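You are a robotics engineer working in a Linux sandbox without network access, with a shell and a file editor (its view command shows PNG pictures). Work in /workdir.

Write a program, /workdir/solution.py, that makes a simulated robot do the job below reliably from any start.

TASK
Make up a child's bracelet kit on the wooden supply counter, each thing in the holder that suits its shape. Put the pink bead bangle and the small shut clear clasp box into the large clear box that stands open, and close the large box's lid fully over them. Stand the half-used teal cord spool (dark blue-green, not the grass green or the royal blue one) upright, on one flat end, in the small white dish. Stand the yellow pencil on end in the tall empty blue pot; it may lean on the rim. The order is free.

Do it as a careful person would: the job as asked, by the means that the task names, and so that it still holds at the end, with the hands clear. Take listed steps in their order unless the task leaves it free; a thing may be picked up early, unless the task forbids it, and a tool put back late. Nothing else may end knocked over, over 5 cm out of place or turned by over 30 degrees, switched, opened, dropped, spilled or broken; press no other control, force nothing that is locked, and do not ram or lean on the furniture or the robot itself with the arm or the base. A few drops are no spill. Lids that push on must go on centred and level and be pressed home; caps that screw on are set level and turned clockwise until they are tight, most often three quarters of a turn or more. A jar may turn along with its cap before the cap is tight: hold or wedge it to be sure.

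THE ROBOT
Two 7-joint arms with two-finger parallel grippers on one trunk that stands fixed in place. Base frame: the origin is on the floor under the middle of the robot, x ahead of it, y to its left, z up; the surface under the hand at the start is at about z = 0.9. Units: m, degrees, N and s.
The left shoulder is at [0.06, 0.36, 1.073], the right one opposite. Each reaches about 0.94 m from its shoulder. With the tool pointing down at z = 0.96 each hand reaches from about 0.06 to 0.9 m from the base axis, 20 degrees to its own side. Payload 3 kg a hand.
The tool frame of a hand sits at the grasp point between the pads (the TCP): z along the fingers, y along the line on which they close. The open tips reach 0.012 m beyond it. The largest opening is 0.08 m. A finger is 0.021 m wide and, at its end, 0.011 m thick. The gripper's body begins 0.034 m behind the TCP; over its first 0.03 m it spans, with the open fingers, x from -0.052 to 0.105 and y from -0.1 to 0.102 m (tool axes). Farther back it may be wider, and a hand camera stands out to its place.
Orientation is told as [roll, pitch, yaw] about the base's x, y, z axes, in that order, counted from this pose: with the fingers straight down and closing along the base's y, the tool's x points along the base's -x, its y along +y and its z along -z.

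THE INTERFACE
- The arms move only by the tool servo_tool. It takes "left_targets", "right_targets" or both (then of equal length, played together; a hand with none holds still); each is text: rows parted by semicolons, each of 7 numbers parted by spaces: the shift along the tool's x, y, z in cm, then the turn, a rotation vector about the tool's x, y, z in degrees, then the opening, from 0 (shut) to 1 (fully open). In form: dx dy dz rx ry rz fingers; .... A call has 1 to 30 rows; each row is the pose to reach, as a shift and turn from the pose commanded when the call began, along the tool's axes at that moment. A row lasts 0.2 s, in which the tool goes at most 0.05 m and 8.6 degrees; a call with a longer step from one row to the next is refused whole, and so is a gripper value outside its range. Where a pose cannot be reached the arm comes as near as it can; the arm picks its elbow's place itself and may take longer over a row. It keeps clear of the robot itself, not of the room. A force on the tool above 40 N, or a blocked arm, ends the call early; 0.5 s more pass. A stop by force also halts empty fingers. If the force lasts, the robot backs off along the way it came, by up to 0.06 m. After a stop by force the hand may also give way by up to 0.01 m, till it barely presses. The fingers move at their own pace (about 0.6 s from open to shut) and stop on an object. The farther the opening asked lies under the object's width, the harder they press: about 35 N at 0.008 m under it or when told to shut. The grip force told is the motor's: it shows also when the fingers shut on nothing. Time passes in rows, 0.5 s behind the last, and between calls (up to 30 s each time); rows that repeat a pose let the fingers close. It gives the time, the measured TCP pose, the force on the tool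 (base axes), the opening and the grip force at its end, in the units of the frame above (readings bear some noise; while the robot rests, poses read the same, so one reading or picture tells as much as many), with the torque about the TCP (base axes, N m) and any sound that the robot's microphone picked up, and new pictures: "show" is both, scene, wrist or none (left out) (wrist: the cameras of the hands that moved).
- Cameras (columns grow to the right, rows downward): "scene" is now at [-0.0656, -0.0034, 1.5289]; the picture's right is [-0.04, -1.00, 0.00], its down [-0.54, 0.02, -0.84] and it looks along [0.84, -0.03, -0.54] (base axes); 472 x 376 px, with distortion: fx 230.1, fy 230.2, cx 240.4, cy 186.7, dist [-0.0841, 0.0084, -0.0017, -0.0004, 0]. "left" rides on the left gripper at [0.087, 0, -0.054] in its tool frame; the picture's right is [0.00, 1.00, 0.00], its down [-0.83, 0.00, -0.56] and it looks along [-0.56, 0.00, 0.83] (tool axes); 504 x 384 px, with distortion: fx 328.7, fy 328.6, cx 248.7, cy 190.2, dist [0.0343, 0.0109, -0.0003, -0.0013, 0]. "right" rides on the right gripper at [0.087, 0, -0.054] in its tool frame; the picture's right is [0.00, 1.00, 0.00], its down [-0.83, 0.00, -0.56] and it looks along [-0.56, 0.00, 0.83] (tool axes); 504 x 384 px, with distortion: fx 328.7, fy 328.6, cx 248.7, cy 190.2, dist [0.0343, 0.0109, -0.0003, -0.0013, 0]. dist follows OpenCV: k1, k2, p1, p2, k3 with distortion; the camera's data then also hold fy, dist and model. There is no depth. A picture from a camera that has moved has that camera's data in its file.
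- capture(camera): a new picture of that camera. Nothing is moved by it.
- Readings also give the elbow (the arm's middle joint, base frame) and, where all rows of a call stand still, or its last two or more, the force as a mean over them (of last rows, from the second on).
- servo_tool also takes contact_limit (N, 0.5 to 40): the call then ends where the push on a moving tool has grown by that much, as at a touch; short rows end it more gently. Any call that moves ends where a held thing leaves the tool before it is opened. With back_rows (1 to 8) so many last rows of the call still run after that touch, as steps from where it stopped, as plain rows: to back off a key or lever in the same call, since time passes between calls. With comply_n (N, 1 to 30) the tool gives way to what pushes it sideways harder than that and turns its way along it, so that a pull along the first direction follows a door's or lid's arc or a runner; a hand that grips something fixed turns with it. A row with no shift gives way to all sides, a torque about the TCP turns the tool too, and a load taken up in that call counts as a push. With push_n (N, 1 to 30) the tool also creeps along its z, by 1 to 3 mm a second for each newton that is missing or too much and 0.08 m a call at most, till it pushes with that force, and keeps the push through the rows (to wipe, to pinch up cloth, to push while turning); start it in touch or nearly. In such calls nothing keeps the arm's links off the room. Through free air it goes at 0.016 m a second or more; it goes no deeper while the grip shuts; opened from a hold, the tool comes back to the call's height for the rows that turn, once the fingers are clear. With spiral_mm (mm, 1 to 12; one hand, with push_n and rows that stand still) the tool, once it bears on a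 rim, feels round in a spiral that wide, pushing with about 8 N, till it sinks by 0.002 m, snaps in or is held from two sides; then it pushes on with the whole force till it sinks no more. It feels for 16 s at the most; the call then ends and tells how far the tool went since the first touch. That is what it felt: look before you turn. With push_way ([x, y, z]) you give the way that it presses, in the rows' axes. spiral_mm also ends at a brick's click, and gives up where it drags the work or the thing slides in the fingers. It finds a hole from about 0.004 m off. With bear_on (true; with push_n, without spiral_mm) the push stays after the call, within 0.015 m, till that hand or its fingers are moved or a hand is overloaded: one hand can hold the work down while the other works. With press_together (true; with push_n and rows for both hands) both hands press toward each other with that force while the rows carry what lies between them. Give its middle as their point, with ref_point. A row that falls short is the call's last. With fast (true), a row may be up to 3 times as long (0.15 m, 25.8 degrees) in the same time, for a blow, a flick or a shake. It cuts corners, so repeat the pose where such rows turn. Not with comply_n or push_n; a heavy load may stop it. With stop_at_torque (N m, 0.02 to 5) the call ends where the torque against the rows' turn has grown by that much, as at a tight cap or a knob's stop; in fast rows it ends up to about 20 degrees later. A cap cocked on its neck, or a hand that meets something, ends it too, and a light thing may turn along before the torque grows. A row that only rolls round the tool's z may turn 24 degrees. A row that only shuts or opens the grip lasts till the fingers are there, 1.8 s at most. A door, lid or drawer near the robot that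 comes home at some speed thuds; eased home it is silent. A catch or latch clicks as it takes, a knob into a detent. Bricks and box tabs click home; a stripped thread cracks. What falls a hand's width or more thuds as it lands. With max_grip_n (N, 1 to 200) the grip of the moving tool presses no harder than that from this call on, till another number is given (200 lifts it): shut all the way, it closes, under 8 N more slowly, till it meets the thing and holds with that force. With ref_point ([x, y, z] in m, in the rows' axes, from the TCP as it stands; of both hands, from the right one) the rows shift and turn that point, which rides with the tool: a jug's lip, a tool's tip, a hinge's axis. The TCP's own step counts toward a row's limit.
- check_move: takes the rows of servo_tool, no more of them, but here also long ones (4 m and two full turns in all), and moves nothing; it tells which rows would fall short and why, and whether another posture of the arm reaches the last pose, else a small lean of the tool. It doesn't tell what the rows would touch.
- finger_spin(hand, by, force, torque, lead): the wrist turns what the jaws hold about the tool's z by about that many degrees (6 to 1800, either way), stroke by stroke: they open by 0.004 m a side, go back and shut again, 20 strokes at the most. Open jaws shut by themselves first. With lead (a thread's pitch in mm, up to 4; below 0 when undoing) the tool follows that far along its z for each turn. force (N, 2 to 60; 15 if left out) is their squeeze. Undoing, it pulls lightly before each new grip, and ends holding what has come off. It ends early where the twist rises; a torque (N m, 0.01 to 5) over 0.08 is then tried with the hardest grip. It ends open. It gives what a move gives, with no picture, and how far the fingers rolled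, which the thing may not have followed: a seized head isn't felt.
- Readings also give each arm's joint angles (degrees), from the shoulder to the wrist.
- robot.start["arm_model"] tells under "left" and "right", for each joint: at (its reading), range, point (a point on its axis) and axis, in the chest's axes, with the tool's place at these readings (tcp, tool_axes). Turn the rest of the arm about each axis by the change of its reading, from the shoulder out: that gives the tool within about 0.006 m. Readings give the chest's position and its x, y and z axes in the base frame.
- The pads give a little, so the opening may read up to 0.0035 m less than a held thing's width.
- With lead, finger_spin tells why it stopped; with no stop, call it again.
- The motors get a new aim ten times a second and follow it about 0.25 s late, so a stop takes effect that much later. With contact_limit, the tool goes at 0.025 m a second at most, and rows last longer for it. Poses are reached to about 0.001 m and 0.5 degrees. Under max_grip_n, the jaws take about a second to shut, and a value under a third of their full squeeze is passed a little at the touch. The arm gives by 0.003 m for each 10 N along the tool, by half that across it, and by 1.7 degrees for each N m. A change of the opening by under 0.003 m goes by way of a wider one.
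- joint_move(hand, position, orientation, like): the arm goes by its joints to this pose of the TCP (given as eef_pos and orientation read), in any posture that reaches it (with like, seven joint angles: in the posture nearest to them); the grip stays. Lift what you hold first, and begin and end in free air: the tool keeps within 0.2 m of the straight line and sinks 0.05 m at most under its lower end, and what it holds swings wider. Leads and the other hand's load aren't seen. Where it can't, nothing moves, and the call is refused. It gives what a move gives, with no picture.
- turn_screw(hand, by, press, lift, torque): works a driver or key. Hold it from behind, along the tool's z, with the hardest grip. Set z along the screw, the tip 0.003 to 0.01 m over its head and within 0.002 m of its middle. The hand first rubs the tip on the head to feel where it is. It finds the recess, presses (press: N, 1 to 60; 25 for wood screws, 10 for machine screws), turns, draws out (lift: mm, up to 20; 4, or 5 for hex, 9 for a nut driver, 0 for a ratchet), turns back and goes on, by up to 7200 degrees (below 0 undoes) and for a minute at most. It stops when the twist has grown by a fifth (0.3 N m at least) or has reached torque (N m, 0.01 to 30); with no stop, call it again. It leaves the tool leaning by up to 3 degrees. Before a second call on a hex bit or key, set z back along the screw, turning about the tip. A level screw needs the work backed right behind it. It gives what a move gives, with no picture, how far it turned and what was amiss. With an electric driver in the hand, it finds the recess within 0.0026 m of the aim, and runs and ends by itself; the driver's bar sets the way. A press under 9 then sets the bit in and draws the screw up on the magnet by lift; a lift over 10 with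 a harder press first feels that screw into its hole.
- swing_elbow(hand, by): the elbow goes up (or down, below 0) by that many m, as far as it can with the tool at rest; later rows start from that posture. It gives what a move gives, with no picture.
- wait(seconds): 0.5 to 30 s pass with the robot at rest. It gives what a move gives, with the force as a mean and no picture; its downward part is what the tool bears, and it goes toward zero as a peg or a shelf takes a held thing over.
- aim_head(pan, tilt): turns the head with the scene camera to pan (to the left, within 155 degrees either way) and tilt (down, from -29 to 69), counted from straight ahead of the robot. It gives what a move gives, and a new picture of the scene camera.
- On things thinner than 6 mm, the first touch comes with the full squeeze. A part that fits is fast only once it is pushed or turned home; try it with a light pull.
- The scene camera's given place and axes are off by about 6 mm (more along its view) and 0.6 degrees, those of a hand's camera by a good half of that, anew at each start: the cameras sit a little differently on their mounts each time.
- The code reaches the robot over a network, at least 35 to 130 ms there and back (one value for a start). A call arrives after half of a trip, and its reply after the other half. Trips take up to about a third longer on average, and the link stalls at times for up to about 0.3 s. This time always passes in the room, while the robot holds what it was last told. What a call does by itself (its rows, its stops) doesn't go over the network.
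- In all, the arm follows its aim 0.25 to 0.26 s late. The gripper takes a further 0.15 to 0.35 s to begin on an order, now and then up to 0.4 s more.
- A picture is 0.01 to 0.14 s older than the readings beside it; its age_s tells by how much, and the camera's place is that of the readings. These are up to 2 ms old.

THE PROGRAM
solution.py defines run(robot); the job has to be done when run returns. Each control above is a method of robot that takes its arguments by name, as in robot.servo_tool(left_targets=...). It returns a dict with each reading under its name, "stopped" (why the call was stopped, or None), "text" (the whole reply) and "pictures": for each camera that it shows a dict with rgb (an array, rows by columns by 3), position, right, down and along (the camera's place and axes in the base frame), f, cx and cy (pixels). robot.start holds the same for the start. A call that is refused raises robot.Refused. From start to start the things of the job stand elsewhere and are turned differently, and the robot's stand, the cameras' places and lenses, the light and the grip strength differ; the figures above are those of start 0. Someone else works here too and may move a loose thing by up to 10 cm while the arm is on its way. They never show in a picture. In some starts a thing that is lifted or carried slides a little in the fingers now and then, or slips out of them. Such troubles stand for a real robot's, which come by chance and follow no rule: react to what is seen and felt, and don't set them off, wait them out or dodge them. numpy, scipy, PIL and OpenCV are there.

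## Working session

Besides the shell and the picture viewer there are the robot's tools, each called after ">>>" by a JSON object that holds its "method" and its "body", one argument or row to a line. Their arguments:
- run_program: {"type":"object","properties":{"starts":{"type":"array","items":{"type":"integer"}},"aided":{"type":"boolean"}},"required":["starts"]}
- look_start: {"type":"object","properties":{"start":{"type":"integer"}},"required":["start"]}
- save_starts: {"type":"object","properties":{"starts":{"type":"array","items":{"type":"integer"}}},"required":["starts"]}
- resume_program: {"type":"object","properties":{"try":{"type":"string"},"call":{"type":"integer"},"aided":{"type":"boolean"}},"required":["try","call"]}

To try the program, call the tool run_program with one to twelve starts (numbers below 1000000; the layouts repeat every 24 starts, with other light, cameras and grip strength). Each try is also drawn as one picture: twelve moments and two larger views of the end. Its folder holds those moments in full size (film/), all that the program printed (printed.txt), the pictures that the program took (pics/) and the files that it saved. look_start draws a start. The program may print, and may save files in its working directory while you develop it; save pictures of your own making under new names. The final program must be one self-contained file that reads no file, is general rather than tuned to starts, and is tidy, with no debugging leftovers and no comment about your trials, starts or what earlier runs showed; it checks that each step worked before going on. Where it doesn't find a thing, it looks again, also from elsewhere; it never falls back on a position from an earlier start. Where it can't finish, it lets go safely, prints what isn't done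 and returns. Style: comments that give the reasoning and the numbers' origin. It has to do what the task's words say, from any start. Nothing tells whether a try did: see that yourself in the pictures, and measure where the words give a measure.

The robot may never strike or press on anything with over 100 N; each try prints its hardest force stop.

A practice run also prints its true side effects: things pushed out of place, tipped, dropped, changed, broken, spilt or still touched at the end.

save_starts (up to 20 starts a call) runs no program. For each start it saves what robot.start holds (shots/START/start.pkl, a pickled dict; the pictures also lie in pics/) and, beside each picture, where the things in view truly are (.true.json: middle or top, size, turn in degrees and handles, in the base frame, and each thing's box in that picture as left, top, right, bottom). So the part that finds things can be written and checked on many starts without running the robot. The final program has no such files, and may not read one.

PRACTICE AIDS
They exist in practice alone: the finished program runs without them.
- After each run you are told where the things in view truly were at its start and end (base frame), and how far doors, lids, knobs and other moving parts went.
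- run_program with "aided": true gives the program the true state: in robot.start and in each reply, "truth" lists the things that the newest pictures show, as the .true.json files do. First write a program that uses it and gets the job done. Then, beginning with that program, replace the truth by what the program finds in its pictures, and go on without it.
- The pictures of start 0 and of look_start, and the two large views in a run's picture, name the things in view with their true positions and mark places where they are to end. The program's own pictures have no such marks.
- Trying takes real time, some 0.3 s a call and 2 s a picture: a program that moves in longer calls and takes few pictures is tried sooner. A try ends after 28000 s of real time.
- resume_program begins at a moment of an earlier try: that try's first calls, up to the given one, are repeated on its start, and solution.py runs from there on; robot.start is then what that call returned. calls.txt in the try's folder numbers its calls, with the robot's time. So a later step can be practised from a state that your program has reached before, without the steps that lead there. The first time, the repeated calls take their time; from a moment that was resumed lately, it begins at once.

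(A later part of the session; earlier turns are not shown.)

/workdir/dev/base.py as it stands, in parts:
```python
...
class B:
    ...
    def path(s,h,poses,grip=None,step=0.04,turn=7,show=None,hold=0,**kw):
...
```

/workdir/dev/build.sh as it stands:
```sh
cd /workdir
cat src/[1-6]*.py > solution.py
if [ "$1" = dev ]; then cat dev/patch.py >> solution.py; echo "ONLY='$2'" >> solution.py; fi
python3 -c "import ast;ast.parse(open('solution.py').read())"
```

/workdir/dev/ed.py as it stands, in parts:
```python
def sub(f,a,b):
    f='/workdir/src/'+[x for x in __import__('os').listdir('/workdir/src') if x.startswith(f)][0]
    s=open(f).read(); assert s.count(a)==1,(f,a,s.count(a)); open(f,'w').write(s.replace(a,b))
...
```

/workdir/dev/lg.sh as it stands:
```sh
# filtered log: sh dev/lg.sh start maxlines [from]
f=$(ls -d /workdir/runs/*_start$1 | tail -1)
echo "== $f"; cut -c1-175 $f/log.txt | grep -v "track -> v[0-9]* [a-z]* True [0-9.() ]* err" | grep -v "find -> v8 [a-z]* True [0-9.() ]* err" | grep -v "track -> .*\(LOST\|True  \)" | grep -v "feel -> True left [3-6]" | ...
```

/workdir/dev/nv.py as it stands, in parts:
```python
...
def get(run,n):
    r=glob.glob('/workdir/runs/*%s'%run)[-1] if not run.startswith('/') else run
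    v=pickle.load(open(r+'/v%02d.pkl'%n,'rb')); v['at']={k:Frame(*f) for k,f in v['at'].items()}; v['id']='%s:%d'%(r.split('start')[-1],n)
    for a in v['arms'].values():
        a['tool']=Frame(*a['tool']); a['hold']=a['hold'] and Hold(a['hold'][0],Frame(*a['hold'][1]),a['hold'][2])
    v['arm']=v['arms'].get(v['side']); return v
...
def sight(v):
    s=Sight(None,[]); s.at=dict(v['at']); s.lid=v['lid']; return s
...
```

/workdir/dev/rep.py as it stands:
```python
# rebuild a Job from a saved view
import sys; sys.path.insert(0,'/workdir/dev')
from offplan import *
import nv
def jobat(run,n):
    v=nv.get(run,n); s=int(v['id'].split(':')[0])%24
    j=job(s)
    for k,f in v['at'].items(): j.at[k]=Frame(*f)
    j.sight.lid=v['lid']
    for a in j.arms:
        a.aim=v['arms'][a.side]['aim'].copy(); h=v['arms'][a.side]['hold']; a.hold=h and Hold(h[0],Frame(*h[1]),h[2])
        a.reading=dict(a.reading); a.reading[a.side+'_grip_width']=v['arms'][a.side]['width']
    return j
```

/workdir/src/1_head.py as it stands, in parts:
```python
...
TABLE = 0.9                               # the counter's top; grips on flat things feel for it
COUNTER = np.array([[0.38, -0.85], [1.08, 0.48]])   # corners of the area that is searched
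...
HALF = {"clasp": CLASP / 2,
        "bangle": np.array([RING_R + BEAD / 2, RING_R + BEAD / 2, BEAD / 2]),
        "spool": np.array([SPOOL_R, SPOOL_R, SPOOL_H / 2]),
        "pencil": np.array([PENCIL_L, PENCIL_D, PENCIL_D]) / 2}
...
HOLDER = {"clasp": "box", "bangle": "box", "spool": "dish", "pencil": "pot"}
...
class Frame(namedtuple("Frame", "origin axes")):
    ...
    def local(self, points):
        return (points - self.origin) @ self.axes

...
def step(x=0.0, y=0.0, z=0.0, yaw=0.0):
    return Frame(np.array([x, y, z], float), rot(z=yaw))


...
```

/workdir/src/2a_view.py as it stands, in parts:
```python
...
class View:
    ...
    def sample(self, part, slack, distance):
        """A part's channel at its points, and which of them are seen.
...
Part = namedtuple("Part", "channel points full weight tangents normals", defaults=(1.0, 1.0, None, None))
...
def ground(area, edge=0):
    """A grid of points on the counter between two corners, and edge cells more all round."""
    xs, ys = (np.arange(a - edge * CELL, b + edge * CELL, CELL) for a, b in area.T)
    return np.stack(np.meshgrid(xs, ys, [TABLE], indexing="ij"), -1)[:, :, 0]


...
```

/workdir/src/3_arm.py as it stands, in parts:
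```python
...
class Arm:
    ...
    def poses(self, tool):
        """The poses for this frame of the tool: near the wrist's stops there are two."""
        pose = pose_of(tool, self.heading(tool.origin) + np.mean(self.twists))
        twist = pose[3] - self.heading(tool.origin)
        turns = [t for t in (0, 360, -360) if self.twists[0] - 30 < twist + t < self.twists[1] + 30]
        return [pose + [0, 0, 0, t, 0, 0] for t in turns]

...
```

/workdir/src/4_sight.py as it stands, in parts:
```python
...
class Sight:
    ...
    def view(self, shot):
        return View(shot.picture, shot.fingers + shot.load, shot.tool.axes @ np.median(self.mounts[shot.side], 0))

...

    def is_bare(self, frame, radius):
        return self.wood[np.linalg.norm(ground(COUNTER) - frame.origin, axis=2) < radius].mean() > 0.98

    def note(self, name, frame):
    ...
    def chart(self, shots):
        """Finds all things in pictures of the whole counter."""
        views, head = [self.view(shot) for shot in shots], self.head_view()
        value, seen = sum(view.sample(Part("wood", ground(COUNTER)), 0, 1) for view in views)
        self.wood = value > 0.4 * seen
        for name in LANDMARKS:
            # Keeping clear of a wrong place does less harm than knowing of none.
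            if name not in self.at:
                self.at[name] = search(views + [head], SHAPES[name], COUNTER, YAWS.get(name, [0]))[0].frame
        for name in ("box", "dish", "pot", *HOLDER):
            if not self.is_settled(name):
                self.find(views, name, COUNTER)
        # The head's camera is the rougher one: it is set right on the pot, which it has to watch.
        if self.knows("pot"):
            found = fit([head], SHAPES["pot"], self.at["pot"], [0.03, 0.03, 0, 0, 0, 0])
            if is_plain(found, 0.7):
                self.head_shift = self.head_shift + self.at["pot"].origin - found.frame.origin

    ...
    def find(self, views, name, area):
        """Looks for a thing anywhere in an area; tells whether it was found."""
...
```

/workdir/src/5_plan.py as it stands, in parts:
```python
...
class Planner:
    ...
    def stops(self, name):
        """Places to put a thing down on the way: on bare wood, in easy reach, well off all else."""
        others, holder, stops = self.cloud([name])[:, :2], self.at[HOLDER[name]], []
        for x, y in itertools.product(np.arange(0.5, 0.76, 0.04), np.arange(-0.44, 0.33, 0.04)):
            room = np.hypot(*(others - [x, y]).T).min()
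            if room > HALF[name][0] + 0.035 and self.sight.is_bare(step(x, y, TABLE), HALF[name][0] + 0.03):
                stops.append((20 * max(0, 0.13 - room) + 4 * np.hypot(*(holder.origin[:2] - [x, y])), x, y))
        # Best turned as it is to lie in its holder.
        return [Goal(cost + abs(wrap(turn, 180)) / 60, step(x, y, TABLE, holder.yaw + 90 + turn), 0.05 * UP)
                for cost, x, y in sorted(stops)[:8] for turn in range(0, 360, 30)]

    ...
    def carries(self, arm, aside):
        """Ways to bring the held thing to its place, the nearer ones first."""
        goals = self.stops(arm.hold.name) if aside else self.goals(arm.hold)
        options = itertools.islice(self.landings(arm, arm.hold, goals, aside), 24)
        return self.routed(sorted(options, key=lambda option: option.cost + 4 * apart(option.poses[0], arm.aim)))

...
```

View /workdir/dev/g.png

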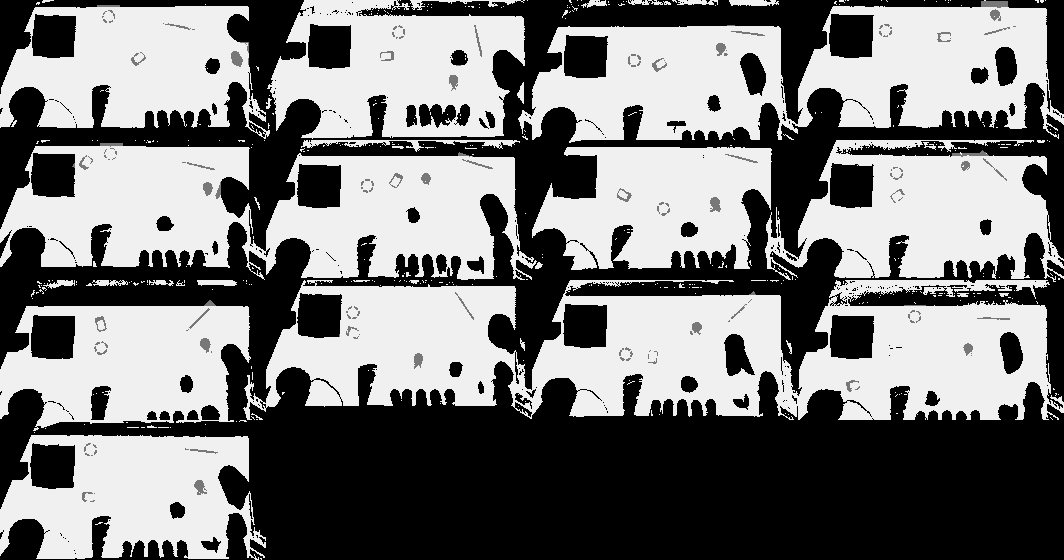

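```bash
cd /workdir && cat dev/ed.py && cat > /tmp/e.py <<'E'
import sys; sys.path.insert(0,'/workdir/dev')
from ed import *
sub('4','''    def is_bare(self, frame, radius):
        return self.wood[np.linalg.norm(ground(COUNTER) - frame.origin, axis=2) < radius].mean() > 0.98
''','''    def covered(self, x, y, radius):
        """The share of a round patch that is not the counter's bare wood."""
        return 1 - self.wood[np.linalg.norm(ground(COUNTER) - [x, y, TABLE], axis=2) < radius].mean()
''')
sub('4','''                self.find(views, name, COUNTER)
        # The head's''','''                self.find(views, name, COUNTER)
        # What the things to be carried hide will be bare once they have gone.
        for name in filter(self.knows, HOLDER):
            offsets = np.abs(self.at[name].local(ground(COUNTER)))[..., :2]
            self.wood |= (offsets < HALF[name][:2] + HALF[name][2] + 0.015).all(2)
        # The head's''')
sub('5','''            room = np.hypot(*(others - [x, y]).T).min()
            if room > HALF[name][0] + 0.035 and self.sight.is_bare(step(x, y, TABLE), HALF[name][0] + 0.03):
                stops.append((20 * max(0, 0.13 - room) + 4 * np.hypot(*(holder.origin[:2] - [x, y])), x, y))
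''','''            room, covered = np.hypot(*(others - [x, y]).T).min(), self.sight.covered(x, y, HALF[name][0] + 0.03)
            if room > HALF[name][0] + 0.025 and covered < 0.08:
                cost = 20 * max(0, 0.13 - room) + 40 * covered + 4 * np.hypot(*(holder.origin[:2] - [x, y]))
                stops.append((cost, x, y))
''')
E
python3 /tmp/e.py && grep -n "is_bare\|wood" src/*.py dev/offplan.py | cut -c1-160
cat > /tmp/t2.py <<'E'
import sys; sys.path.insert(0,'/workdir/dev')
from rep import *
import glob
for r in sorted(glob.glob('/workdir/runs/01[79]_start*')):
    vs=[nv.get(r,n) for n in range(1,8)]
    views=[nv.view(v) for v in vs]
    value, seen = sum(view.sample(Part("wood", ground(COUNTER)), 0, 1) for view in views)
    w=value>0.4*seen
    n=len(glob.glob(r+'/v*.pkl'))
    last=[k for k in range(1,n+1) if any(a['hold'] and a['hold'].name=='pencil' for a in nv.get(r,k)['arms'].values())][0]
    j=jobat(r,last)
    first=nv.get(r,9)['at']
    for name in HOLDER:
        w|=(np.abs(first[name].local(ground(COUNTER)))[...,:2]<HALF[name][:2]+0.015+HALF[name][2]).all(2)
    j.sight.wood=w
    a=[a for a in j.arms if a.hold][0]
    t=time.time()
    C=list(itertools.islice(j.planner.carries(a,True),1))
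    print(r[-12:],len(j.planner.stops('pencil'))//12,C and (round(C[0][0].cost,2),C[0][0].poses[1],len(C[0][1])),round(time.time()-t,1))
E
OMP_NUM_THREADS=1 python3 /tmp/t2.py
```

```text
def sub(f,a,b):
    f='/workdir/src/'+[x for x in __import__('os').listdir('/workdir/src') if x.startswith(f)][0]
    s=open(f).read(); assert s.count(a)==1,(f,a,s.count(a)); open(f,'w').write(s.replace(a,b))
def between(f,a,b,new):
    f='/workdir/src/'+[x for x in __import__('os').listdir('/workdir/src') if x.startswith(f)][0]
    s=open(f).read(); assert s.count(a)==1,(f,a,s.count(a)); i=s.index(a); j=s.index(b,i) if b else len(s); open(f,'w').write(s[:i]+new+s[j:])
src/2a_view.py:4:COLOURS = ("wood", "grey", "pink", "yellow", "teal", "green", "blue", "red", "dark", "haze",
src/2a_view.py:36:    Colours are logarithms of ratios, counted from the counter's wood in the same picture:
src/2a_view.py:41:    woody = (0.02 < u) & (u < 0.35) & (-0.5 < v) & (v < -0.17) & (light > 4.2)
src/2a_view.py:42:    wood = [np.median(c[woody]) for c in (u, v, light)] if woody.mean() > 0.02 else (0.14, -0.27, 5.2)
src/2a_view.py:43:    u, v, light = u - wood[0], v - wood[1], light - wood[2]
src/2a_view.py:44:    haze = v - u                          # white and clear things are bluer than wood; its grain is not
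src/2a_view.py:47:        "wood": ramp(np.hypot(u, v), 0.2, 0.1) * ramp(light, -1.1, -0.8),
src/2b_shapes.py:44:           + [patch("wood", 0.06, 0.04, 0.0, full=0.5), patch("haze", 0.06, 0.04, 0.01, full=0.8)],
src/2b_shapes.py:46:             + outline("grey", 0.032, 0.02, [0.007], 5, 0.9, 0.4) + outline("wood", 0.045, 0.033, [0.007], 5, 0.8, 0.4)
src/2b_shapes.py:49:               rings("wood", 0.01, 0.0, 8, 0.7, 0.5)],
src/2b_shapes.py:55:             rings("wood", 0.047, 0.0336, full=0.7), rings("wood", 0.042, 0.0, 16, 0.9, 0.5, -20)],
src/2b_shapes.py:64:               stroke("wood", (0.089, 0.001, 0.004), (0.097, 0.001, 0.004), 4, 0.8, 0.5)],
src/2b_shapes.py:67:            rings("wood", 0.055, 0.0, full=0.8, facing=-20)],
src/2b_shapes.py:70:            rings("wood", 0.043, 0.0, full=0.8, facing=-25)],
src/2b_shapes.py:77:               stroke("wood", (-0.038, 0, 0), (-0.034, 0.05, 0), 6)],
src/2b_shapes.py:79:             rings("wood", 0.1, 0.005, full=0.7)],
src/2b_shapes.py:81:# Things in the hand, where no wood need be round them.  The pencil is seen by the head's camera.
src/2b_shapes.py:82:HELD = {"clasp": [part for part in SHAPES["clasp"] if part.channel != "wood"],
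src/4_sight.py:10:    """Whether a fit is the thing itself: other things and bare wood match by 0.7 at most."""
src/4_sight.py:28:        self.wood = np.zeros(ground(COUNTER).shape[:2], bool)
src/4_sight.py:70:        """The share of a round patch that is not the counter's bare wood."""
src/4_sight.py:71:        return 1 - self.wood[np.linalg.norm(ground(COUNTER) - [x, y, TABLE], axis=2) < radius].mean()
src/4_sight.py:89:        value, seen = sum(view.sample(Part("wood", ground(COUNTER)), 0, 1) for view in views)
src/4_sight.py:90:        self.wood = value > 0.4 * seen
src/4_sight.py:101:            self.wood |= (offsets < HALF[name][:2] + HALF[name][2] + 0.015).all(2)
src/5_plan.py:282:        """Places to put a thing down on the way: on bare wood, in easy reach, well off all else."""
dev/offplan.py:18:    j.sight.wood=(g[...,0]>.41)&(g[...,1]>-.47)&(g[...,1]<.36)
017_start100 8 (np.float64(2.31), array([ 0.51 ,  0.108,  0.915, 60.   , 10.392, -6.   ]), 3) 0.8
017_start101 8 (np.float64(2.51), array([  0.58 ,  -0.18 ,   0.915, -90.   , -12.   ,   0.   ]), 3) 0.7
017_start107 8 (np.float64(1.59), array([  0.62 ,   0.02 ,   0.916, -90.   ,  24.   ,  -0.   ]), 3) 0.7
017_start108 8 (np.float64(3.43), array([  0.54 ,   0.02 ,   0.916, -90.   , -24.   ,   0.   ]), 3) 0.8
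/017_start96 8 (np.float64(1.2), array([  0.54 ,   0.06 ,   0.916, -90.   ,  24.   ,  -0.   ]), 2) 0.8
/017_start97 8 (np.float64(1.48), array([  0.58 ,   0.06 ,   0.916, -90.   ,  24.   ,  -0.   ]), 2) 0.8
/017_start98 8 (np.float64(2.95), array([  0.62 ,  -0.14 ,   0.916,  90.   , -24.   ,   0.   ]), 3) 0.8
/017_start99 8 (np.float64(1.23), array([  0.58 ,   0.06 ,   0.916, -90.   ,  24.   ,  -0.   ]), 2) 0.8
019_start102 8 (np.float64(2.78), array([  0.59 ,   0.212,   0.914, -60.   , -10.392,  -6.   ]), 3) 0.7
019_start103 8 (np.float64(1.16), array([  0.58 ,   0.06 ,   0.916, -90.   ,  24.   ,  -0.   ]), 2) 0.8
019_start104 8 (np.float64(1.44), array([  0.62 ,  -0.06 ,   0.916, -90.   ,  24.   ,  -0.   ]), 3) 0.8
019_start105 8 (np.float64(1.35), array([  0.62 ,  -0.02 ,   0.916, -90.   ,  24.   ,  -0.   ]), 2) 0.8
019_start106 8 (np.float64(1.17), array([  0.58 ,   0.06 ,   0.916, -90.   ,  24.   ,  -0.   ]), 2) 0.8
```

```bash
cd /workdir && sh dev/build.sh dev && python3 -c "import ast;ast.parse(open('solution.py').read())"
```

```text
(no output)
```

>>> {"method": "run_program", "body": {
  "starts": [104,112,113,114,115],
  "aided": true
}}

```text
start 104: the program ran to its end; ended at 314 s after 157 calls; force stops 0; side effects: none; picture: runs/020_start104/film.png
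truly, at the start (base frame, m): bead bangle middle [0.749, -0.382, 0.904], turned -137.0 degrees; card box middle [0.594, -0.21, 0.918], turned -5.0 degrees; clasp box middle [0.762, -0.248, 0.904], turned -8.0 degrees; card box lid middle [0.6, -0.142, 0.991], turned to 100.1 degrees (shut 0.0, open 170.0); half-used cord spool middle [0.613, -0.028, 0.923], turned 46.0 degrees; sorting dish middle [0.867, -0.069, 0.916], turned -136.0 degrees; pencil middle [0.528, 0.191, 0.904], turned 133.0 degrees; spare tool pot middle [0.696, 0.159, 0.955], turned 136.0 degrees; spray bottle trigger middle [0.864, -0.304, 1.125], turned to -0.0 degrees (shut 0.0, open 20.0); microfibre cloth middle [0.607, -0.582, 0.903]
truly, at the end (base frame, m): bead bangle middle [0.562, -0.22, 0.906], turned -98.0 degrees; card box middle [0.594, -0.21, 0.918], turned -5.0 degrees; clasp box middle [0.639, -0.224, 0.906], turned 85.0 degrees; card box lid middle [0.594, -0.21, 0.939], turned to -0.0 degrees (shut 0.0, open 170.0); half-used cord spool middle [0.866, -0.07, 0.927], turned 64.0 degrees; sorting dish middle [0.867, -0.069, 0.916], turned -136.0 degrees; pencil middle [0.701, 0.144, 0.97], turned -53.0 degrees; spare tool pot middle [0.695, 0.158, 0.955], turned 136.0 degrees
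truly, parts that move: card box lid turns from 0 (shut) to 170 (open) degrees: 100.1 at the start, -0 to 100.2 on the way, -0 at the end; spray bottle trigger turns from 0 (shut) to 20 (open) degrees: -0 at the start, -0 to -0 on the way, -0 at the end; clasp box lid turns from 0 (shut) to 170 (open) degrees: -0 at the start, -0 to -0 on the way, -0 at the end; top supply unit drawer slides from 0 (shut) to 475 (open) mm: 0 at the start, 0 to 0 on the way, 0 at the end; second supply unit drawer slides from 0 (shut) to 475 (open) mm: 0 at the start, 0 to 0 on the way, 0 at the end
The kit is made up.

start 112: the program ran to its end; ended at 292 s after 137 calls; force stops 0; side effects: none; picture: runs/020_start112/film.png
truly, at the start (base frame, m): bead bangle middle [0.577, -0.389, 0.904], turned 52.0 degrees; card box middle [0.587, -0.091, 0.918], turned -7.0 degrees; clasp box middle [0.796, -0.346, 0.904], turned 119.0 degrees; card box lid middle [0.595, -0.022, 0.991], turned to 100.1 degrees (shut 0.0, open 170.0); half-used cord spool middle [0.843, 0.126, 0.923], turned 4.0 degrees; sorting dish middle [0.798, -0.078, 0.916], turned -60.0 degrees; pencil middle [0.55, 0.096, 0.904], turned 111.0 degrees; spare tool pot middle [0.619, 0.292, 0.955], turned -153.0 degrees; spray bottle trigger middle [0.914, -0.304, 1.125], turned to -0.0 degrees (shut 0.0, open 20.0); clasp box lid middle [0.796, -0.346, 0.912], turned to -0.0 degrees (shut 0.0, open 170.0); bead jar lid middle [0.9, 0.21, 0.994], turned -90.0 degrees; spray bottle middle [0.92, -0.34, 1.035], turned -80.0 degrees
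truly, at the end (base frame, m): bead bangle middle [0.555, -0.096, 0.906], turned 50.0 degrees; card box middle [0.587, -0.09, 0.918], turned -7.0 degrees; clasp box middle [0.633, -0.101, 0.906], turned -97.0 degrees; card box lid middle [0.587, -0.09, 0.939], turned to 0.0 degrees (shut 0.0, open 170.0); half-used cord spool middle [0.798, -0.079, 0.927], turned -25.0 degrees; sorting dish middle [0.798, -0.078, 0.916], turned -60.0 degrees; pencil middle [0.574, 0.292, 0.986], turned -8.0 degrees; spare tool pot middle [0.619, 0.292, 0.955], turned -153.0 degrees
truly, parts that move: card box lid turns from 0 (shut) to 170 (open) degrees: 100.1 at the start, 0 to 100.2 on the way, 0 at the end; spray bottle trigger turns from 0 (shut) to 20 (open) degrees: -0 at the start, -0 to -0 on the way, -0 at the end; clasp box lid turns from 0 (shut) to 170 (open) degrees: -0 at the start, -0 to -0 on the way, -0 at the end; top supply unit drawer slides from 0 (shut) to 475 (open) mm: 0 at the start, 0 to 0 on the way, 0 at the end; second supply unit drawer slides from 0 (shut) to 475 (open) mm: 0 at the start, 0 to 0 on the way, 0 at the end; supply cupboard door turns from 0 (shut) to 108 (open) degrees: 0 at the start, 0 to 0 on the way, 0 at the end
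The kit is made up.

start 113: the program ran to its end; ended at 287 s after 137 calls; force stops 0; side effects: none; picture: runs/020_start113/film.png
truly, at the start (base frame, m): bead bangle middle [0.582, -0.201, 0.904], turned 150.0 degrees; card box middle [0.522, 0.017, 0.918], turned -15.0 degrees; clasp box middle [0.535, -0.346, 0.904], turned -147.0 degrees; card box lid middle [0.54, 0.083, 0.991], turned to 100.1 degrees (shut 0.0, open 170.0); half-used cord spool middle [0.716, 0.098, 0.923], turned -34.0 degrees; sorting dish middle [0.845, -0.018, 0.916], turned 74.0 degrees; pencil middle [0.472, 0.235, 0.904], turned 108.0 degrees; spare tool pot middle [0.641, 0.379, 0.955], turned -26.0 degrees; spray bottle trigger middle [0.814, -0.254, 1.125], turned to -0.0 degrees (shut 0.0, open 20.0); bead jar lid middle [0.8, 0.26, 0.994], turned -90.0 degrees; clasp box lid middle [0.535, -0.346, 0.912], turned to -0.0 degrees (shut 0.0, open 170.0); lobster clasp middle [0.509, -0.35, 0.903], turned -138.0 degrees; lobster clasp middle [0.516, -0.359, 0.903], turned 24.0 degrees
truly, at the end (base frame, m): bead bangle middle [0.486, 0.009, 0.906], turned -178.0 degrees; card box middle [0.522, 0.017, 0.918], turned -15.0 degrees; clasp box middle [0.566, -0.003, 0.906], turned -105.0 degrees; card box lid middle [0.522, 0.017, 0.939], turned to 0.0 degrees (shut 0.0, open 170.0); half-used cord spool middle [0.845, -0.019, 0.927], turned -19.0 degrees; sorting dish middle [0.845, -0.018, 0.916], turned 74.0 degrees; pencil middle [0.596, 0.374, 0.987], turned 1.0 degrees; spare tool pot middle [0.641, 0.379, 0.955], turned -26.0 degrees; microfibre cloth middle [0.557, -0.532, 0.903]
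truly, parts that move: card box lid turns from 0 (shut) to 170 (open) degrees: 100.1 at the start, 0 to 100.2 on the way, 0 at the end; spray bottle trigger turns from 0 (shut) to 20 (open) degrees: -0 at the start, -0 to -0 on the way, -0 at the end; clasp box lid turns from 0 (shut) to 170 (open) degrees: -0 at the start, -0 to -0 on the way, -0 at the end; top supply unit drawer slides from 0 (shut) to 475 (open) mm: 0 at the start, 0 to 0 on the way, 0 at the end; second supply unit drawer slides from 0 (shut) to 475 (open) mm: 0 at the start, 0 to 0 on the way, 0 at the end; dial turns from 0 (shut) to 355 (open) degrees: 0 at the start, 0 to 0 on the way, 0 at the end
The bangle slipped out of the fingers.
The kit is made up.

start 114: the program ran to its end; ended at 306 s after 142 calls; force stops 0; side effects: none; picture: runs/020_start114/film.png
truly, at the start (base frame, m): bead bangle middle [0.701, -0.327, 0.904], turned -72.0 degrees; card box middle [0.564, -0.16, 0.918], turned -110.0 degrees; clasp box middle [0.746, -0.126, 0.904], turned 170.0 degrees; card box lid middle [0.628, -0.183, 0.991], turned to 100.1 degrees (shut 0.0, open 170.0); half-used cord spool middle [0.544, 0.009, 0.923], turned 117.0 degrees; sorting dish middle [0.725, 0.053, 0.916], turned 144.0 degrees; pencil middle [0.513, 0.361, 0.904], turned 83.0 degrees; spare tool pot middle [0.643, 0.288, 0.955], turned 15.0 degrees; bead jar lid middle [0.85, 0.26, 0.994], turned -90.0 degrees; spray bottle trigger middle [0.864, -0.254, 1.125], turned to -0.0 degrees (shut 0.0, open 20.0)
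truly, at the end (base frame, m): bead bangle middle [0.544, -0.186, 0.906], turned -179.0 degrees; card box middle [0.564, -0.16, 0.918], turned -110.0 degrees; clasp box middle [0.573, -0.115, 0.906], turned -20.0 degrees; card box lid middle [0.564, -0.16, 0.939], turned to -0.0 degrees (shut 0.0, open 170.0); half-used cord spool middle [0.725, 0.053, 0.927], turned 114.0 degrees; sorting dish middle [0.725, 0.053, 0.916], turned 144.0 degrees; pencil middle [0.645, 0.335, 0.988], turned 94.0 degrees; spare tool pot middle [0.643, 0.288, 0.955], turned 15.0 degrees
truly, parts that move: card box lid turns from 0 (shut) to 170 (open) degrees: 100.1 at the start, -0 to 100.2 on the way, -0 at the end; spray bottle trigger turns from 0 (shut) to 20 (open) degrees: -0 at the start, -0 to -0 on the way, -0 at the end; clasp box lid turns from 0 (shut) to 170 (open) degrees: -0 at the start, -0 to -0 on the way, -0 at the end; top supply unit drawer slides from 0 (shut) to 475 (open) mm: 0 at the start, 0 to 0 on the way, 0 at the end; second supply unit drawer slides from 0 (shut) to 475 (open) mm: 0 at the start, 0 to 0 on the way, 0 at the end; dial turns from 0 (shut) to 355 (open) degrees: 0 at the start, 0 to 0 on the way, 0 at the end
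The kit is made up.

start 115: the program ran to its end; ended at 295 s after 136 calls; force stops 0; side effects: none; picture: runs/020_start115/film.png
truly, at the start (base frame, m): bead bangle middle [0.542, -0.468, 0.904], turned -67.0 degrees; card box middle [0.574, -0.262, 0.918], turned -109.0 degrees; clasp box middle [0.721, -0.368, 0.904], turned -178.0 degrees; card box lid middle [0.639, -0.285, 0.991], turned to 100.1 degrees (shut 0.0, open 170.0); half-used cord spool middle [0.824, 0.072, 0.923], turned -63.0 degrees; sorting dish middle [0.721, -0.088, 0.916], turned 54.0 degrees; pencil middle [0.495, 0.104, 0.904], turned -97.0 degrees; spare tool pot middle [0.605, 0.25, 0.955], turned 88.0 degrees; bead jar lid middle [0.85, 0.16, 0.994], turned -90.0 degrees; spray bottle trigger middle [0.864, -0.354, 1.125], turned to -0.0 degrees (shut 0.0, open 20.0); bead jar middle [0.85, 0.16, 0.949], turned -90.0 degrees
truly, at the end (base frame, m): bead bangle middle [0.553, -0.288, 0.906], turned -10.0 degrees; card box middle [0.574, -0.262, 0.918], turned -109.0 degrees; clasp box middle [0.58, -0.215, 0.906], turned -19.0 degrees; card box lid middle [0.574, -0.262, 0.939], turned to -0.0 degrees (shut 0.0, open 170.0); half-used cord spool middle [0.722, -0.089, 0.927], turned -82.0 degrees; sorting dish middle [0.721, -0.088, 0.916], turned 54.0 degrees; pencil middle [0.558, 0.25, 0.988], turned 179.0 degrees; spare tool pot middle [0.605, 0.25, 0.955], turned 88.0 degrees
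truly, parts that move: card box lid turns from 0 (shut) to 170 (open) degrees: 100.1 at the start, -0 to 100.2 on the way, -0 at the end; spray bottle trigger turns from 0 (shut) to 20 (open) degrees: -0 at the start, -0 to -0 on the way, -0 at the end; clasp box lid turns from 0 (shut) to 170 (open) degrees: -0 at the start, -0 to -0 on the way, -0 at the end; top supply unit drawer slides from 0 (shut) to 475 (open) mm: 0 at the start, 0 to 0 on the way, 0 at the end; supply cupboard door turns from 0 (shut) to 108 (open) degrees: 0 at the start, 0 to 0 on the way, 0 at the end; second supply unit drawer slides from 0 (shut) to 475 (open) mm: 0 at the start, 0 to 0 on the way, 0 at the end
The kit is made up.
```

```bash
cd /workdir && sh dev/lg.sh 104 40 19; for s in 112 113 114 115; do sh dev/lg.sh $s 60 | grep -v "choose\|land \[\|read_lid\|swing_lid\|SOUND\|feel -> False left 0\|clasp box \["; done
```

```text
== /workdir/runs/020_start104
 91 199    feel -> False left 0.4 mm 
 98 210   land [  0.867  -0.07    0.948 168.     -6.653 -31.301] 
105 222   choose -> pencil right  [  0.487   0.235   0.916 132.27  -17.76  -16.143] 
107 230   track -> v25 pencil True 1.04(0.75) !! err 11 -14 °-0 tilt 0/0 
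109 232   choose -> pencil right  [  0.498   0.221   0.916 132.79  -17.612 -16.304] 
111 236   track -> v26 pencil True 1.03(0.75) !! err 19 -24 °-1 tilt 0/0 
113 238   track -> v27 pencil True 1.00(0.80) !! err 50 -53 °4 tilt 0/0 
115 240   choose -> pencil right  [  0.535   0.179   0.916 136.532 -16.511 -17.418] 
117 244   track -> v28 pencil True 0.87(0.83) !! err 37 -42 °3 tilt 0/0 
119 246   choose -> pencil right  [  0.523   0.191   0.916 135.533 -16.812 -17.128] 
121 250   track -> v29 pencil True 0.97(0.82) !! err 50 -54 °3 tilt 0/0 
123 252   choose -> pencil right  [  0.535   0.179   0.916 135.838 -16.721 -17.217] 
125 256   track -> v30 pencil True 0.88(0.83) !! err 38 -40 °4 tilt 0/0 
127 258   choose -> pencil right  [  0.522   0.192   0.916 136.503 -16.519 -17.41 ] 
129 262   track -> v31 pencil True 0.94(0.82) !! err 47 -49 °4 tilt 0/0 
131 264   track -> v32 pencil True 0.84(0.83) !! err 36 -40 °3 tilt 0/0 
140 283   read_hold -> v33 0.94(0.96) slide [-1. -3.  1.] turn [-1. -1. -4.] !! err 9 10 °-5 tilt 84/92 
142 284   land [  0.659   0.11    1.046 106.533  70.098  12.465] 
143 291    feel -> False left 0.2 mm 
144 297    feel -> False left 0.7 mm 
148 302    ~~ pencil [0.67, 0.116, 0.988] [0.701, 0.144, 0.97] -53.0 91
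148 302   seek pencil
153 306     find -> v35 pencil False 0.31(0.97) 1.11(0.97) LOST 
156 309     find -> v36 pencil False 0.29(0.97) 1.11(0.97) LOST 
156 309     find -> v36 pencil True 0.27(1.00) 1.11(0.97) 1.11(0.97) 1.11(1.00) err 4 5 °-8 tilt 47/91 
157 314  END cpu 82
== /workdir/runs/020_start112
 46 116    feel -> False left 1.3 mm 
 47 122    feel -> False left 1.0 mm 
 50 124   make_room -> room 0.023 
 59 142    ~~ bead bangle [0.577, -0.389, 0.904] [0.58, -0.393, 0.904] 57.0 0
 78 186   feel -> True left 13.1 mm 
123 268    feel -> False left 1.0 mm 
124 273    feel -> True left 16.5 mm 
128 278   seek pencil
133 282     find -> v29 pencil False 0.51(0.97) 1.11(0.97) LOST 
136 286     find -> v30 pencil False 0.84(0.97) 1.11(0.97) LOST 
136 286     find -> v30 pencil True 0.76(1.00) 1.11(0.97) 1.11(0.97) 1.11(1.00) err -1 -6 °-17 tilt 71/104 
137 292  END cpu 68
== /workdir/runs/020_start113
 49 117   make_room -> room 0.024 
 53 125   ~~ bead bangle [0.582, -0.201, 0.904] [0.631, -0.275, 0.905] 152.0 1
 54 125    find -> v16 bangle True 0.45(0.97) 1.09(0.96) err -4 5 °0 tilt 0/0 
 55 127   make_room -> room 0.024 
 64 149    ~~ bead bangle [0.631, -0.275, 0.904] [0.635, -0.275, 0.904] 148.0 0
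 67 155   STOP 1 N stopped in row 18 (right hand): the held thing left the tool; the commanded pose is now the measured one
 68 156   still_holds -> SLIP at [ 0.519 -0.001  0.993 73.65   0.096 -0.028] 
 68 156   seek bangle
 73 159     find -> v19 bangle True 0.68(0.97) 0.65(0.97) 0.97(0.97) !! err -0 13 °0 tilt 39/44 
 79 179   ~~ bead bangle [0.48, -0.011, 0.927] [0.484, 0.003, 0.923] -179.0 32
 80 184    ~~ bead bangle [0.484, 0.003, 0.923] [0.486, 0.009, 0.906] -178.0 0
 80 184   feel -> True left 12.3 mm 
 93 200    feel -> False left 1.0 mm 
126 270    feel -> True left 18.8 mm 
130 275   seek pencil
133 278     find -> v30 pencil False 0.57(0.97) 1.11(0.97) LOST 
136 281     find -> v31 pencil False 0.77(0.97) 1.09(0.97) LOST 
136 281     find -> v31 pencil True 0.72(1.00) 1.11(0.97) 1.09(0.97) 1.10(1.00) err -5 -6 °-33 tilt 80/92 
137 287  END cpu 67
== /workdir/runs/020_start114
 19  26   chart -> lid 100 head [-13.996  14.205   0.   ] 1.09(0.95) jar [0.858 0.258] bottle [ 0.878 -0.299] lamp [ 0.946 -0.661] cpu 26
 52 128   make_room -> room 0.023 
 82 200   feel -> True left 12.4 mm 
131 289    feel -> True left 11.8 mm 
135 293   seek pencil
138 298     find -> v30 pencil False 0.58(0.97) 1.11(0.97) LOST 
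141 302     find -> v31 pencil False 0.60(0.97) 1.11(0.97) LOST 
141 302     find -> v31 pencil True 0.69(1.00) 1.11(0.97) 1.11(0.97) 1.06(1.00) err 1 4 °12 tilt 82/77 
142 306  END cpu 66
== /workdir/runs/020_start115
 52 130   make_room -> room 0.023 
 80 194   feel -> True left 12.6 mm 
125 278    feel -> True left 16.4 mm 
129 283   seek pencil
132 286     find -> v29 pencil False 0.61(0.97) 1.11(0.97) LOST 
135 289     find -> v30 pencil False 0.71(0.97) 1.11(0.97) LOST 
135 289     find -> v30 pencil True 0.87(1.00) 1.11(0.97) 1.11(0.97) 1.09(1.00) err -1 -3 °-53 tilt 76/93 
136 295  END cpu 64
```

>>> {"method": "run_program", "body": {
  "starts": [116,117,118,119,131,132],
  "aided": true
}}

```text
start 116: the program ran to its end; ended at 334 s after 156 calls; force stops 0; side effects: none; picture: runs/021_start116/film.png
truly, at the start (base frame, m): bead bangle middle [0.503, -0.242, 0.904], turned -96.0 degrees; card box middle [0.524, -0.046, 0.918], turned 47.0 degrees; clasp box middle [0.734, -0.369, 0.904], turned -72.0 degrees; card box lid middle [0.474, 0.0, 0.991], turned to 100.1 degrees (shut 0.0, open 170.0); half-used cord spool middle [0.665, 0.072, 0.923], turned 95.0 degrees; sorting dish middle [0.725, -0.039, 0.916], turned 115.0 degrees; pencil middle [0.456, 0.18, 0.904], turned -90.0 degrees; spare tool pot middle [0.531, 0.368, 0.955], turned -154.0 degrees; bead jar lid middle [0.8, 0.26, 0.994], turned -90.0 degrees; spray bottle trigger middle [0.814, -0.254, 1.125], turned to -0.0 degrees (shut 0.0, open 20.0); bead jar middle [0.8, 0.26, 0.949], turned -90.0 degrees; bead tub middle [0.825, 0.375, 0.92], turned -90.0 degrees; cord spool middle [0.907, 0.146, 0.923], turned 39.0 degrees; spray bottle middle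 [0.82, -0.29, 1.035], turned -80.0 degrees; cord spool middle [0.91, 0.073, 0.923], turned 118.0 degrees
truly, at the end (base frame, m): bead bangle middle [0.513, -0.076, 0.906], turned -82.0 degrees; card box middle [0.525, -0.047, 0.918], turned 47.0 degrees; clasp box middle [0.565, -0.019, 0.906], turned -43.0 degrees; card box lid middle [0.525, -0.047, 0.939], turned to -0.0 degrees (shut 0.0, open 170.0); half-used cord spool middle [0.725, -0.039, 0.927], turned 95.0 degrees; sorting dish middle [0.725, -0.039, 0.916], turned 115.0 degrees; pencil middle [0.485, 0.373, 0.987], turned 164.0 degrees; spare tool pot middle [0.531, 0.368, 0.955], turned -154.0 degrees; microfibre cloth middle [0.557, -0.532, 0.903]
truly, parts that move: card box lid turns from 0 (shut) to 170 (open) degrees: 100.1 at the start, -0 to 100.2 on the way, -0 at the end; spray bottle trigger turns from 0 (shut) to 20 (open) degrees: -0 at the start, -0 to -0 on the way, -0 at the end; clasp box lid turns from 0 (shut) to 170 (open) degrees: -0 at the start, -0 to -0 on the way, -0 at the end; top supply unit drawer slides from 0 (shut) to 475 (open) mm: 0 at the start, 0 to 0 on the way, 0 at the end; second supply unit drawer slides from 0 (shut) to 475 (open) mm: 0 at the start, 0 to 0 on the way, 0 at the end
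The kit is made up.

start 117: the program ran to its end; ended at 385 s after 204 calls; force stops 0; side effects: none; picture: runs/021_start117/film.png
truly, at the start (base frame, m): bead bangle middle [0.514, -0.272, 0.904], turned 49.0 degrees; card box middle [0.72, -0.118, 0.918], turned 98.0 degrees; clasp box middle [0.641, -0.295, 0.904], turned -24.0 degrees; card box lid middle [0.652, -0.128, 0.991], turned to 100.1 degrees (shut 0.0, open 170.0); half-used cord spool middle [0.84, 0.025, 0.923], turned 94.0 degrees; sorting dish middle [0.733, 0.166, 0.916], turned 18.0 degrees; pencil middle [0.533, 0.049, 0.904], turned -55.0 degrees; spare tool pot middle [0.624, 0.319, 0.955], turned -16.0 degrees; clasp box lid middle [0.641, -0.296, 0.912], turned to -0.0 degrees (shut 0.0, open 170.0); lobster clasp middle [0.662, -0.305, 0.903], turned 148.0 degrees; lobster clasp middle [0.658, -0.315, 0.903], turned -17.0 degrees; lobster clasp middle [0.667, -0.295, 0.903], turned -37.0 degrees; spray bottle middle [0.87, -0.34, 1.035], turned -80.0 degrees
truly, at the end (base frame, m): bead bangle middle [0.514, -0.272, 0.904], turned 49.0 degrees; card box middle [0.719, -0.122, 0.918], turned 101.0 degrees; clasp box middle [0.641, -0.295, 0.904], turned -24.0 degrees; card box lid middle [0.609, -0.143, 0.943], turned to 170.0 degrees (shut 0.0, open 170.0); half-used cord spool middle [0.736, 0.167, 0.927], turned 144.0 degrees; sorting dish middle [0.733, 0.166, 0.916], turned 18.0 degrees; pencil middle [0.577, 0.32, 0.988], turned 179.0 degrees; spare tool pot middle [0.624, 0.319, 0.955], turned -16.0 degrees
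truly, parts that move: card box lid turns from 0 (shut) to 170 (open) degrees: 100.1 at the start, 100.1 to 170 on the way, 170 at the end; clasp box lid turns from 0 (shut) to 170 (open) degrees: -0 at the start, -0 to -0 on the way, -0 at the end; spray bottle trigger turns from 0 (shut) to 20 (open) degrees: -0 at the start, -0 to -0 on the way, -0 at the end; top supply unit drawer slides from 0 (shut) to 475 (open) mm: 0 at the start, 0 to 0 on the way, 0 at the end; second supply unit drawer slides from 0 (shut) to 475 (open) mm: 0 at the start, 0 to 0 on the way, 0 at the end
Not done: the clasp box is not in the large box; the bangle is not in the large box; the large box is not shut.

start 118: the program ran to its end; ended at 285 s after 134 calls; force stops 0; side effects: none; picture: runs/021_start118/film.png
truly, at the start (base frame, m): bead bangle middle [0.63, -0.411, 0.904], turned 66.0 degrees; card box middle [0.659, -0.238, 0.918], turned -53.0 degrees; clasp box middle [0.76, -0.53, 0.904], turned -79.0 degrees; card box lid middle [0.714, -0.197, 0.991], turned to 100.1 degrees (shut 0.0, open 170.0); half-used cord spool middle [0.52, -0.096, 0.923], turned 106.0 degrees; sorting dish middle [0.84, 0.009, 0.916], turned 80.0 degrees; pencil middle [0.518, 0.066, 0.904], turned -105.0 degrees; spare tool pot middle [0.562, 0.281, 0.955], turned -96.0 degrees; spray bottle trigger middle [0.814, -0.304, 1.125], turned to -0.0 degrees (shut 0.0, open 20.0); microfibre cloth middle [0.557, -0.582, 0.903]; spray bottle middle [0.82, -0.34, 1.035], turned -80.0 degrees; clasp box lid middle [0.76, -0.53, 0.912], turned to -0.0 degrees (shut 0.0, open 170.0)
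truly, at the end (base frame, m): bead bangle middle [0.632, -0.22, 0.906], turned 73.0 degrees; card box middle [0.659, -0.238, 0.918], turned -53.0 degrees; clasp box middle [0.68, -0.28, 0.906], turned -143.0 degrees; card box lid middle [0.659, -0.238, 0.939], turned to -0.0 degrees (shut 0.0, open 170.0); half-used cord spool middle [0.841, 0.009, 0.927], turned 77.0 degrees; sorting dish middle [0.84, 0.009, 0.916], turned 80.0 degrees; pencil middle [0.514, 0.279, 0.989], turned -178.0 degrees; spare tool pot middle [0.562, 0.281, 0.955], turned -96.0 degrees; microfibre cloth middle [0.557, -0.582, 0.903]
truly, parts that move: card box lid turns from 0 (shut) to 170 (open) degrees: 100.1 at the start, -0 to 100.2 on the way, -0 at the end; spray bottle trigger turns from 0 (shut) to 20 (open) degrees: -0 at the start, -0 to -0 on the way, -0 at the end; clasp box lid turns from 0 (shut) to 170 (open) degrees: -0 at the start, -0 to -0 on the way, -0 at the end; top supply unit drawer slides from 0 (shut) to 475 (open) mm: 0 at the start, 0 to 0 on the way, 0 at the end; second supply unit drawer slides from 0 (shut) to 475 (open) mm: 0 at the start, 0 to 0 on the way, 0 at the end
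The kit is made up.

start 119: the program ran to its end; ended at 285 s after 136 calls; force stops 0; side effects: none; picture: runs/021_start119/film.png
truly, at the start (base frame, m): bead bangle middle [0.516, -0.321, 0.904], turned -87.0 degrees; card box middle [0.547, -0.15, 0.918], turned -83.0 degrees; clasp box middle [0.748, -0.554, 0.904], turned -78.0 degrees; card box lid middle [0.615, -0.142, 0.991], turned to 100.1 degrees (shut 0.0, open 170.0); half-used cord spool middle [0.777, 0.028, 0.923], turned -152.0 degrees; sorting dish middle [0.804, -0.101, 0.916], turned 67.0 degrees; pencil middle [0.54, 0.014, 0.904], turned -139.0 degrees; spare tool pot middle [0.676, 0.205, 0.955], turned -120.0 degrees; spray bottle trigger middle [0.864, -0.354, 1.125], turned to -0.0 degrees (shut 0.0, open 20.0); microfibre cloth middle [0.607, -0.632, 0.903]; spray bottle middle [0.87, -0.39, 1.035], turned -80.0 degrees; clasp box lid middle [0.747, -0.554, 0.912], turned to -0.0 degrees (shut 0.0, open 170.0); lobster clasp middle [0.742, -0.579, 0.903], turned -70.0 degrees; bead jar lid middle [0.85, 0.16, 0.994], turned -90.0 degrees
truly, at the end (base frame, m): bead bangle middle [0.54, -0.183, 0.906], turned -123.0 degrees; card box middle [0.547, -0.15, 0.918], turned -83.0 degrees; clasp box middle [0.533, -0.106, 0.906], turned -173.0 degrees; card box lid middle [0.547, -0.15, 0.939], turned to -0.0 degrees (shut 0.0, open 170.0); half-used cord spool middle [0.806, -0.101, 0.927], turned -155.0 degrees; sorting dish middle [0.804, -0.101, 0.916], turned 67.0 degrees; pencil middle [0.686, 0.215, 0.969], turned -141.0 degrees; spare tool pot middle [0.676, 0.205, 0.955], turned -120.0 degrees
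truly, parts that move: card box lid turns from 0 (shut) to 170 (open) degrees: 100.1 at the start, -0 to 100.2 on the way, -0 at the end; spray bottle trigger turns from 0 (shut) to 20 (open) degrees: -0 at the start, -0 to -0 on the way, -0 at the end; clasp box lid turns from 0 (shut) to 170 (open) degrees: -0 at the start, -0 to -0 on the way, -0 at the end; top supply unit drawer slides from 0 (shut) to 475 (open) mm: 0 at the start, 0 to 0 on the way, 0 at the end; second supply unit drawer slides from 0 (shut) to 475 (open) mm: 0 at the start, 0 to 0 on the way, 0 at the end
The kit is made up.

start 131: the program ran to its end; ended at 358 s after 175 calls; force stops 0; side effects: none; picture: runs/021_start131/film.png
truly, at the start (base frame, m): bead bangle middle [0.677, -0.34, 0.904], turned -106.0 degrees; card box middle [0.799, -0.134, 0.918], turned -89.0 degrees; clasp box middle [0.694, -0.214, 0.904], turned -60.0 degrees; card box lid middle [0.867, -0.133, 0.991], turned to 100.1 degrees (shut 0.0, open 170.0); half-used cord spool middle [0.613, 0.091, 0.923], turned -95.0 degrees; sorting dish middle [0.856, 0.054, 0.916], turned 179.0 degrees; pencil middle [0.541, 0.228, 0.904], turned 83.0 degrees; spare tool pot middle [0.688, 0.236, 0.955], turned -9.0 degrees; bead jar lid middle [0.9, 0.21, 0.994], turned -90.0 degrees; spray bottle trigger middle [0.914, -0.304, 1.125], turned to -0.0 degrees (shut 0.0, open 20.0); clasp box lid middle [0.693, -0.214, 0.912], turned to -0.0 degrees (shut 0.0, open 170.0); lobster clasp middle [0.696, -0.24, 0.903], turned -53.0 degrees; lobster clasp middle [0.716, -0.229, 0.903], turned -75.0 degrees; bead jar middle [0.9, 0.21, 0.949], turned -90.0 degrees
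truly, at the end (base frame, m): bead bangle middle [0.788, -0.167, 0.906], turned -101.0 degrees; card box middle [0.798, -0.135, 0.918], turned -90.0 degrees; clasp box middle [0.788, -0.089, 0.906], turned 0.0 degrees; card box lid middle [0.798, -0.135, 0.939], turned to -0.0 degrees (shut 0.0, open 170.0); half-used cord spool middle [0.856, 0.052, 0.927], turned -128.0 degrees; sorting dish middle [0.856, 0.054, 0.916], turned 179.0 degrees; pencil middle [0.685, 0.282, 0.987], turned 100.0 degrees; spare tool pot middle [0.688, 0.236, 0.955], turned -9.0 degrees
truly, parts that move: card box lid turns from 0 (shut) to 170 (open) degrees: 100.1 at the start, -0 to 100.2 on the way, -0 at the end; spray bottle trigger turns from 0 (shut) to 20 (open) degrees: -0 at the start, -0 to -0 on the way, -0 at the end; clasp box lid turns from 0 (shut) to 170 (open) degrees: -0 at the start, -0 to -0 on the way, -0 at the end; top supply unit drawer slides from 0 (shut) to 475 (open) mm: 0 at the start, 0 to 0 on the way, 0 at the end; second supply unit drawer slides from 0 (shut) to 475 (open) mm: 0 at the start, 0 to 0 on the way, 0 at the end; dial turns from 0 (shut) to 355 (open) degrees: 0 at the start, 0 to 0 on the way, 0 at the end
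The kit is made up.

start 132: the program ran to its end; ended at 331 s after 147 calls; force stops 0; side effects: none; picture: runs/021_start132/film.png
truly, at the start (base frame, m): bead bangle middle [0.53, -0.414, 0.904], turned 134.0 degrees; card box middle [0.808, -0.189, 0.918], turned -12.0 degrees; clasp box middle [0.56, -0.123, 0.904], turned -89.0 degrees; card box lid middle [0.823, -0.122, 0.991], turned to 100.1 degrees (shut 0.0, open 170.0); half-used cord spool middle [0.447, 0.132, 0.923], turned -57.0 degrees; sorting dish middle [0.73, 0.042, 0.916], turned 18.0 degrees; pencil middle [0.527, 0.156, 0.904], turned -75.0 degrees; spare tool pot middle [0.656, 0.182, 0.955], turned 79.0 degrees; spray bottle trigger middle [0.814, -0.304, 1.125], turned to -0.0 degrees (shut 0.0, open 20.0); spray bottle middle [0.82, -0.34, 1.035], turned -80.0 degrees; bead jar lid middle [0.8, 0.21, 0.994], turned -90.0 degrees; lobster clasp middle [0.572, -0.146, 0.903], turned -104.0 degrees; lobster clasp middle [0.56, -0.147, 0.903], turned 84.0 degrees; lobster clasp middle [0.549, -0.147, 0.903], turned -81.0 degrees; clasp box lid middle [0.56, -0.123, 0.912], turned to -0.0 degrees (shut 0.0, open 170.0); microfibre cloth middle [0.557, -0.582, 0.903]
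truly, at the end (base frame, m): bead bangle middle [0.786, -0.195, 0.913], turned 62.0 degrees; card box middle [0.821, -0.192, 0.918], turned -12.0 degrees; clasp box middle [0.838, -0.199, 0.906], turned -115.0 degrees; card box lid middle [0.821, -0.191, 0.939], turned to -0.0 degrees (shut 0.0, open 170.0); half-used cord spool middle [0.731, 0.04, 0.927], turned -60.0 degrees; sorting dish middle [0.73, 0.042, 0.916], turned 18.0 degrees; pencil middle [0.664, 0.194, 0.969], turned -118.0 degrees; spare tool pot middle [0.658, 0.18, 0.955], turned 78.0 degrees; microfibre cloth middle [0.557, -0.582, 0.903]
truly, parts that move: card box lid turns from 0 (shut) to 170 (open) degrees: 100.1 at the start, -0 to 101 on the way, -0 at the end; spray bottle trigger turns from 0 (shut) to 20 (open) degrees: -0 at the start, -0 to -0 on the way, -0 at the end; clasp box lid turns from 0 (shut) to 170 (open) degrees: -0 at the start, -0 to -0 on the way, -0 at the end; top supply unit drawer slides from 0 (shut) to 475 (open) mm: 0 at the start, 0 to 0 on the way, 0 at the end; second supply unit drawer slides from 0 (shut) to 475 (open) mm: 0 at the start, 0 to 0 on the way, 0 at the end
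The kit is made up.
```

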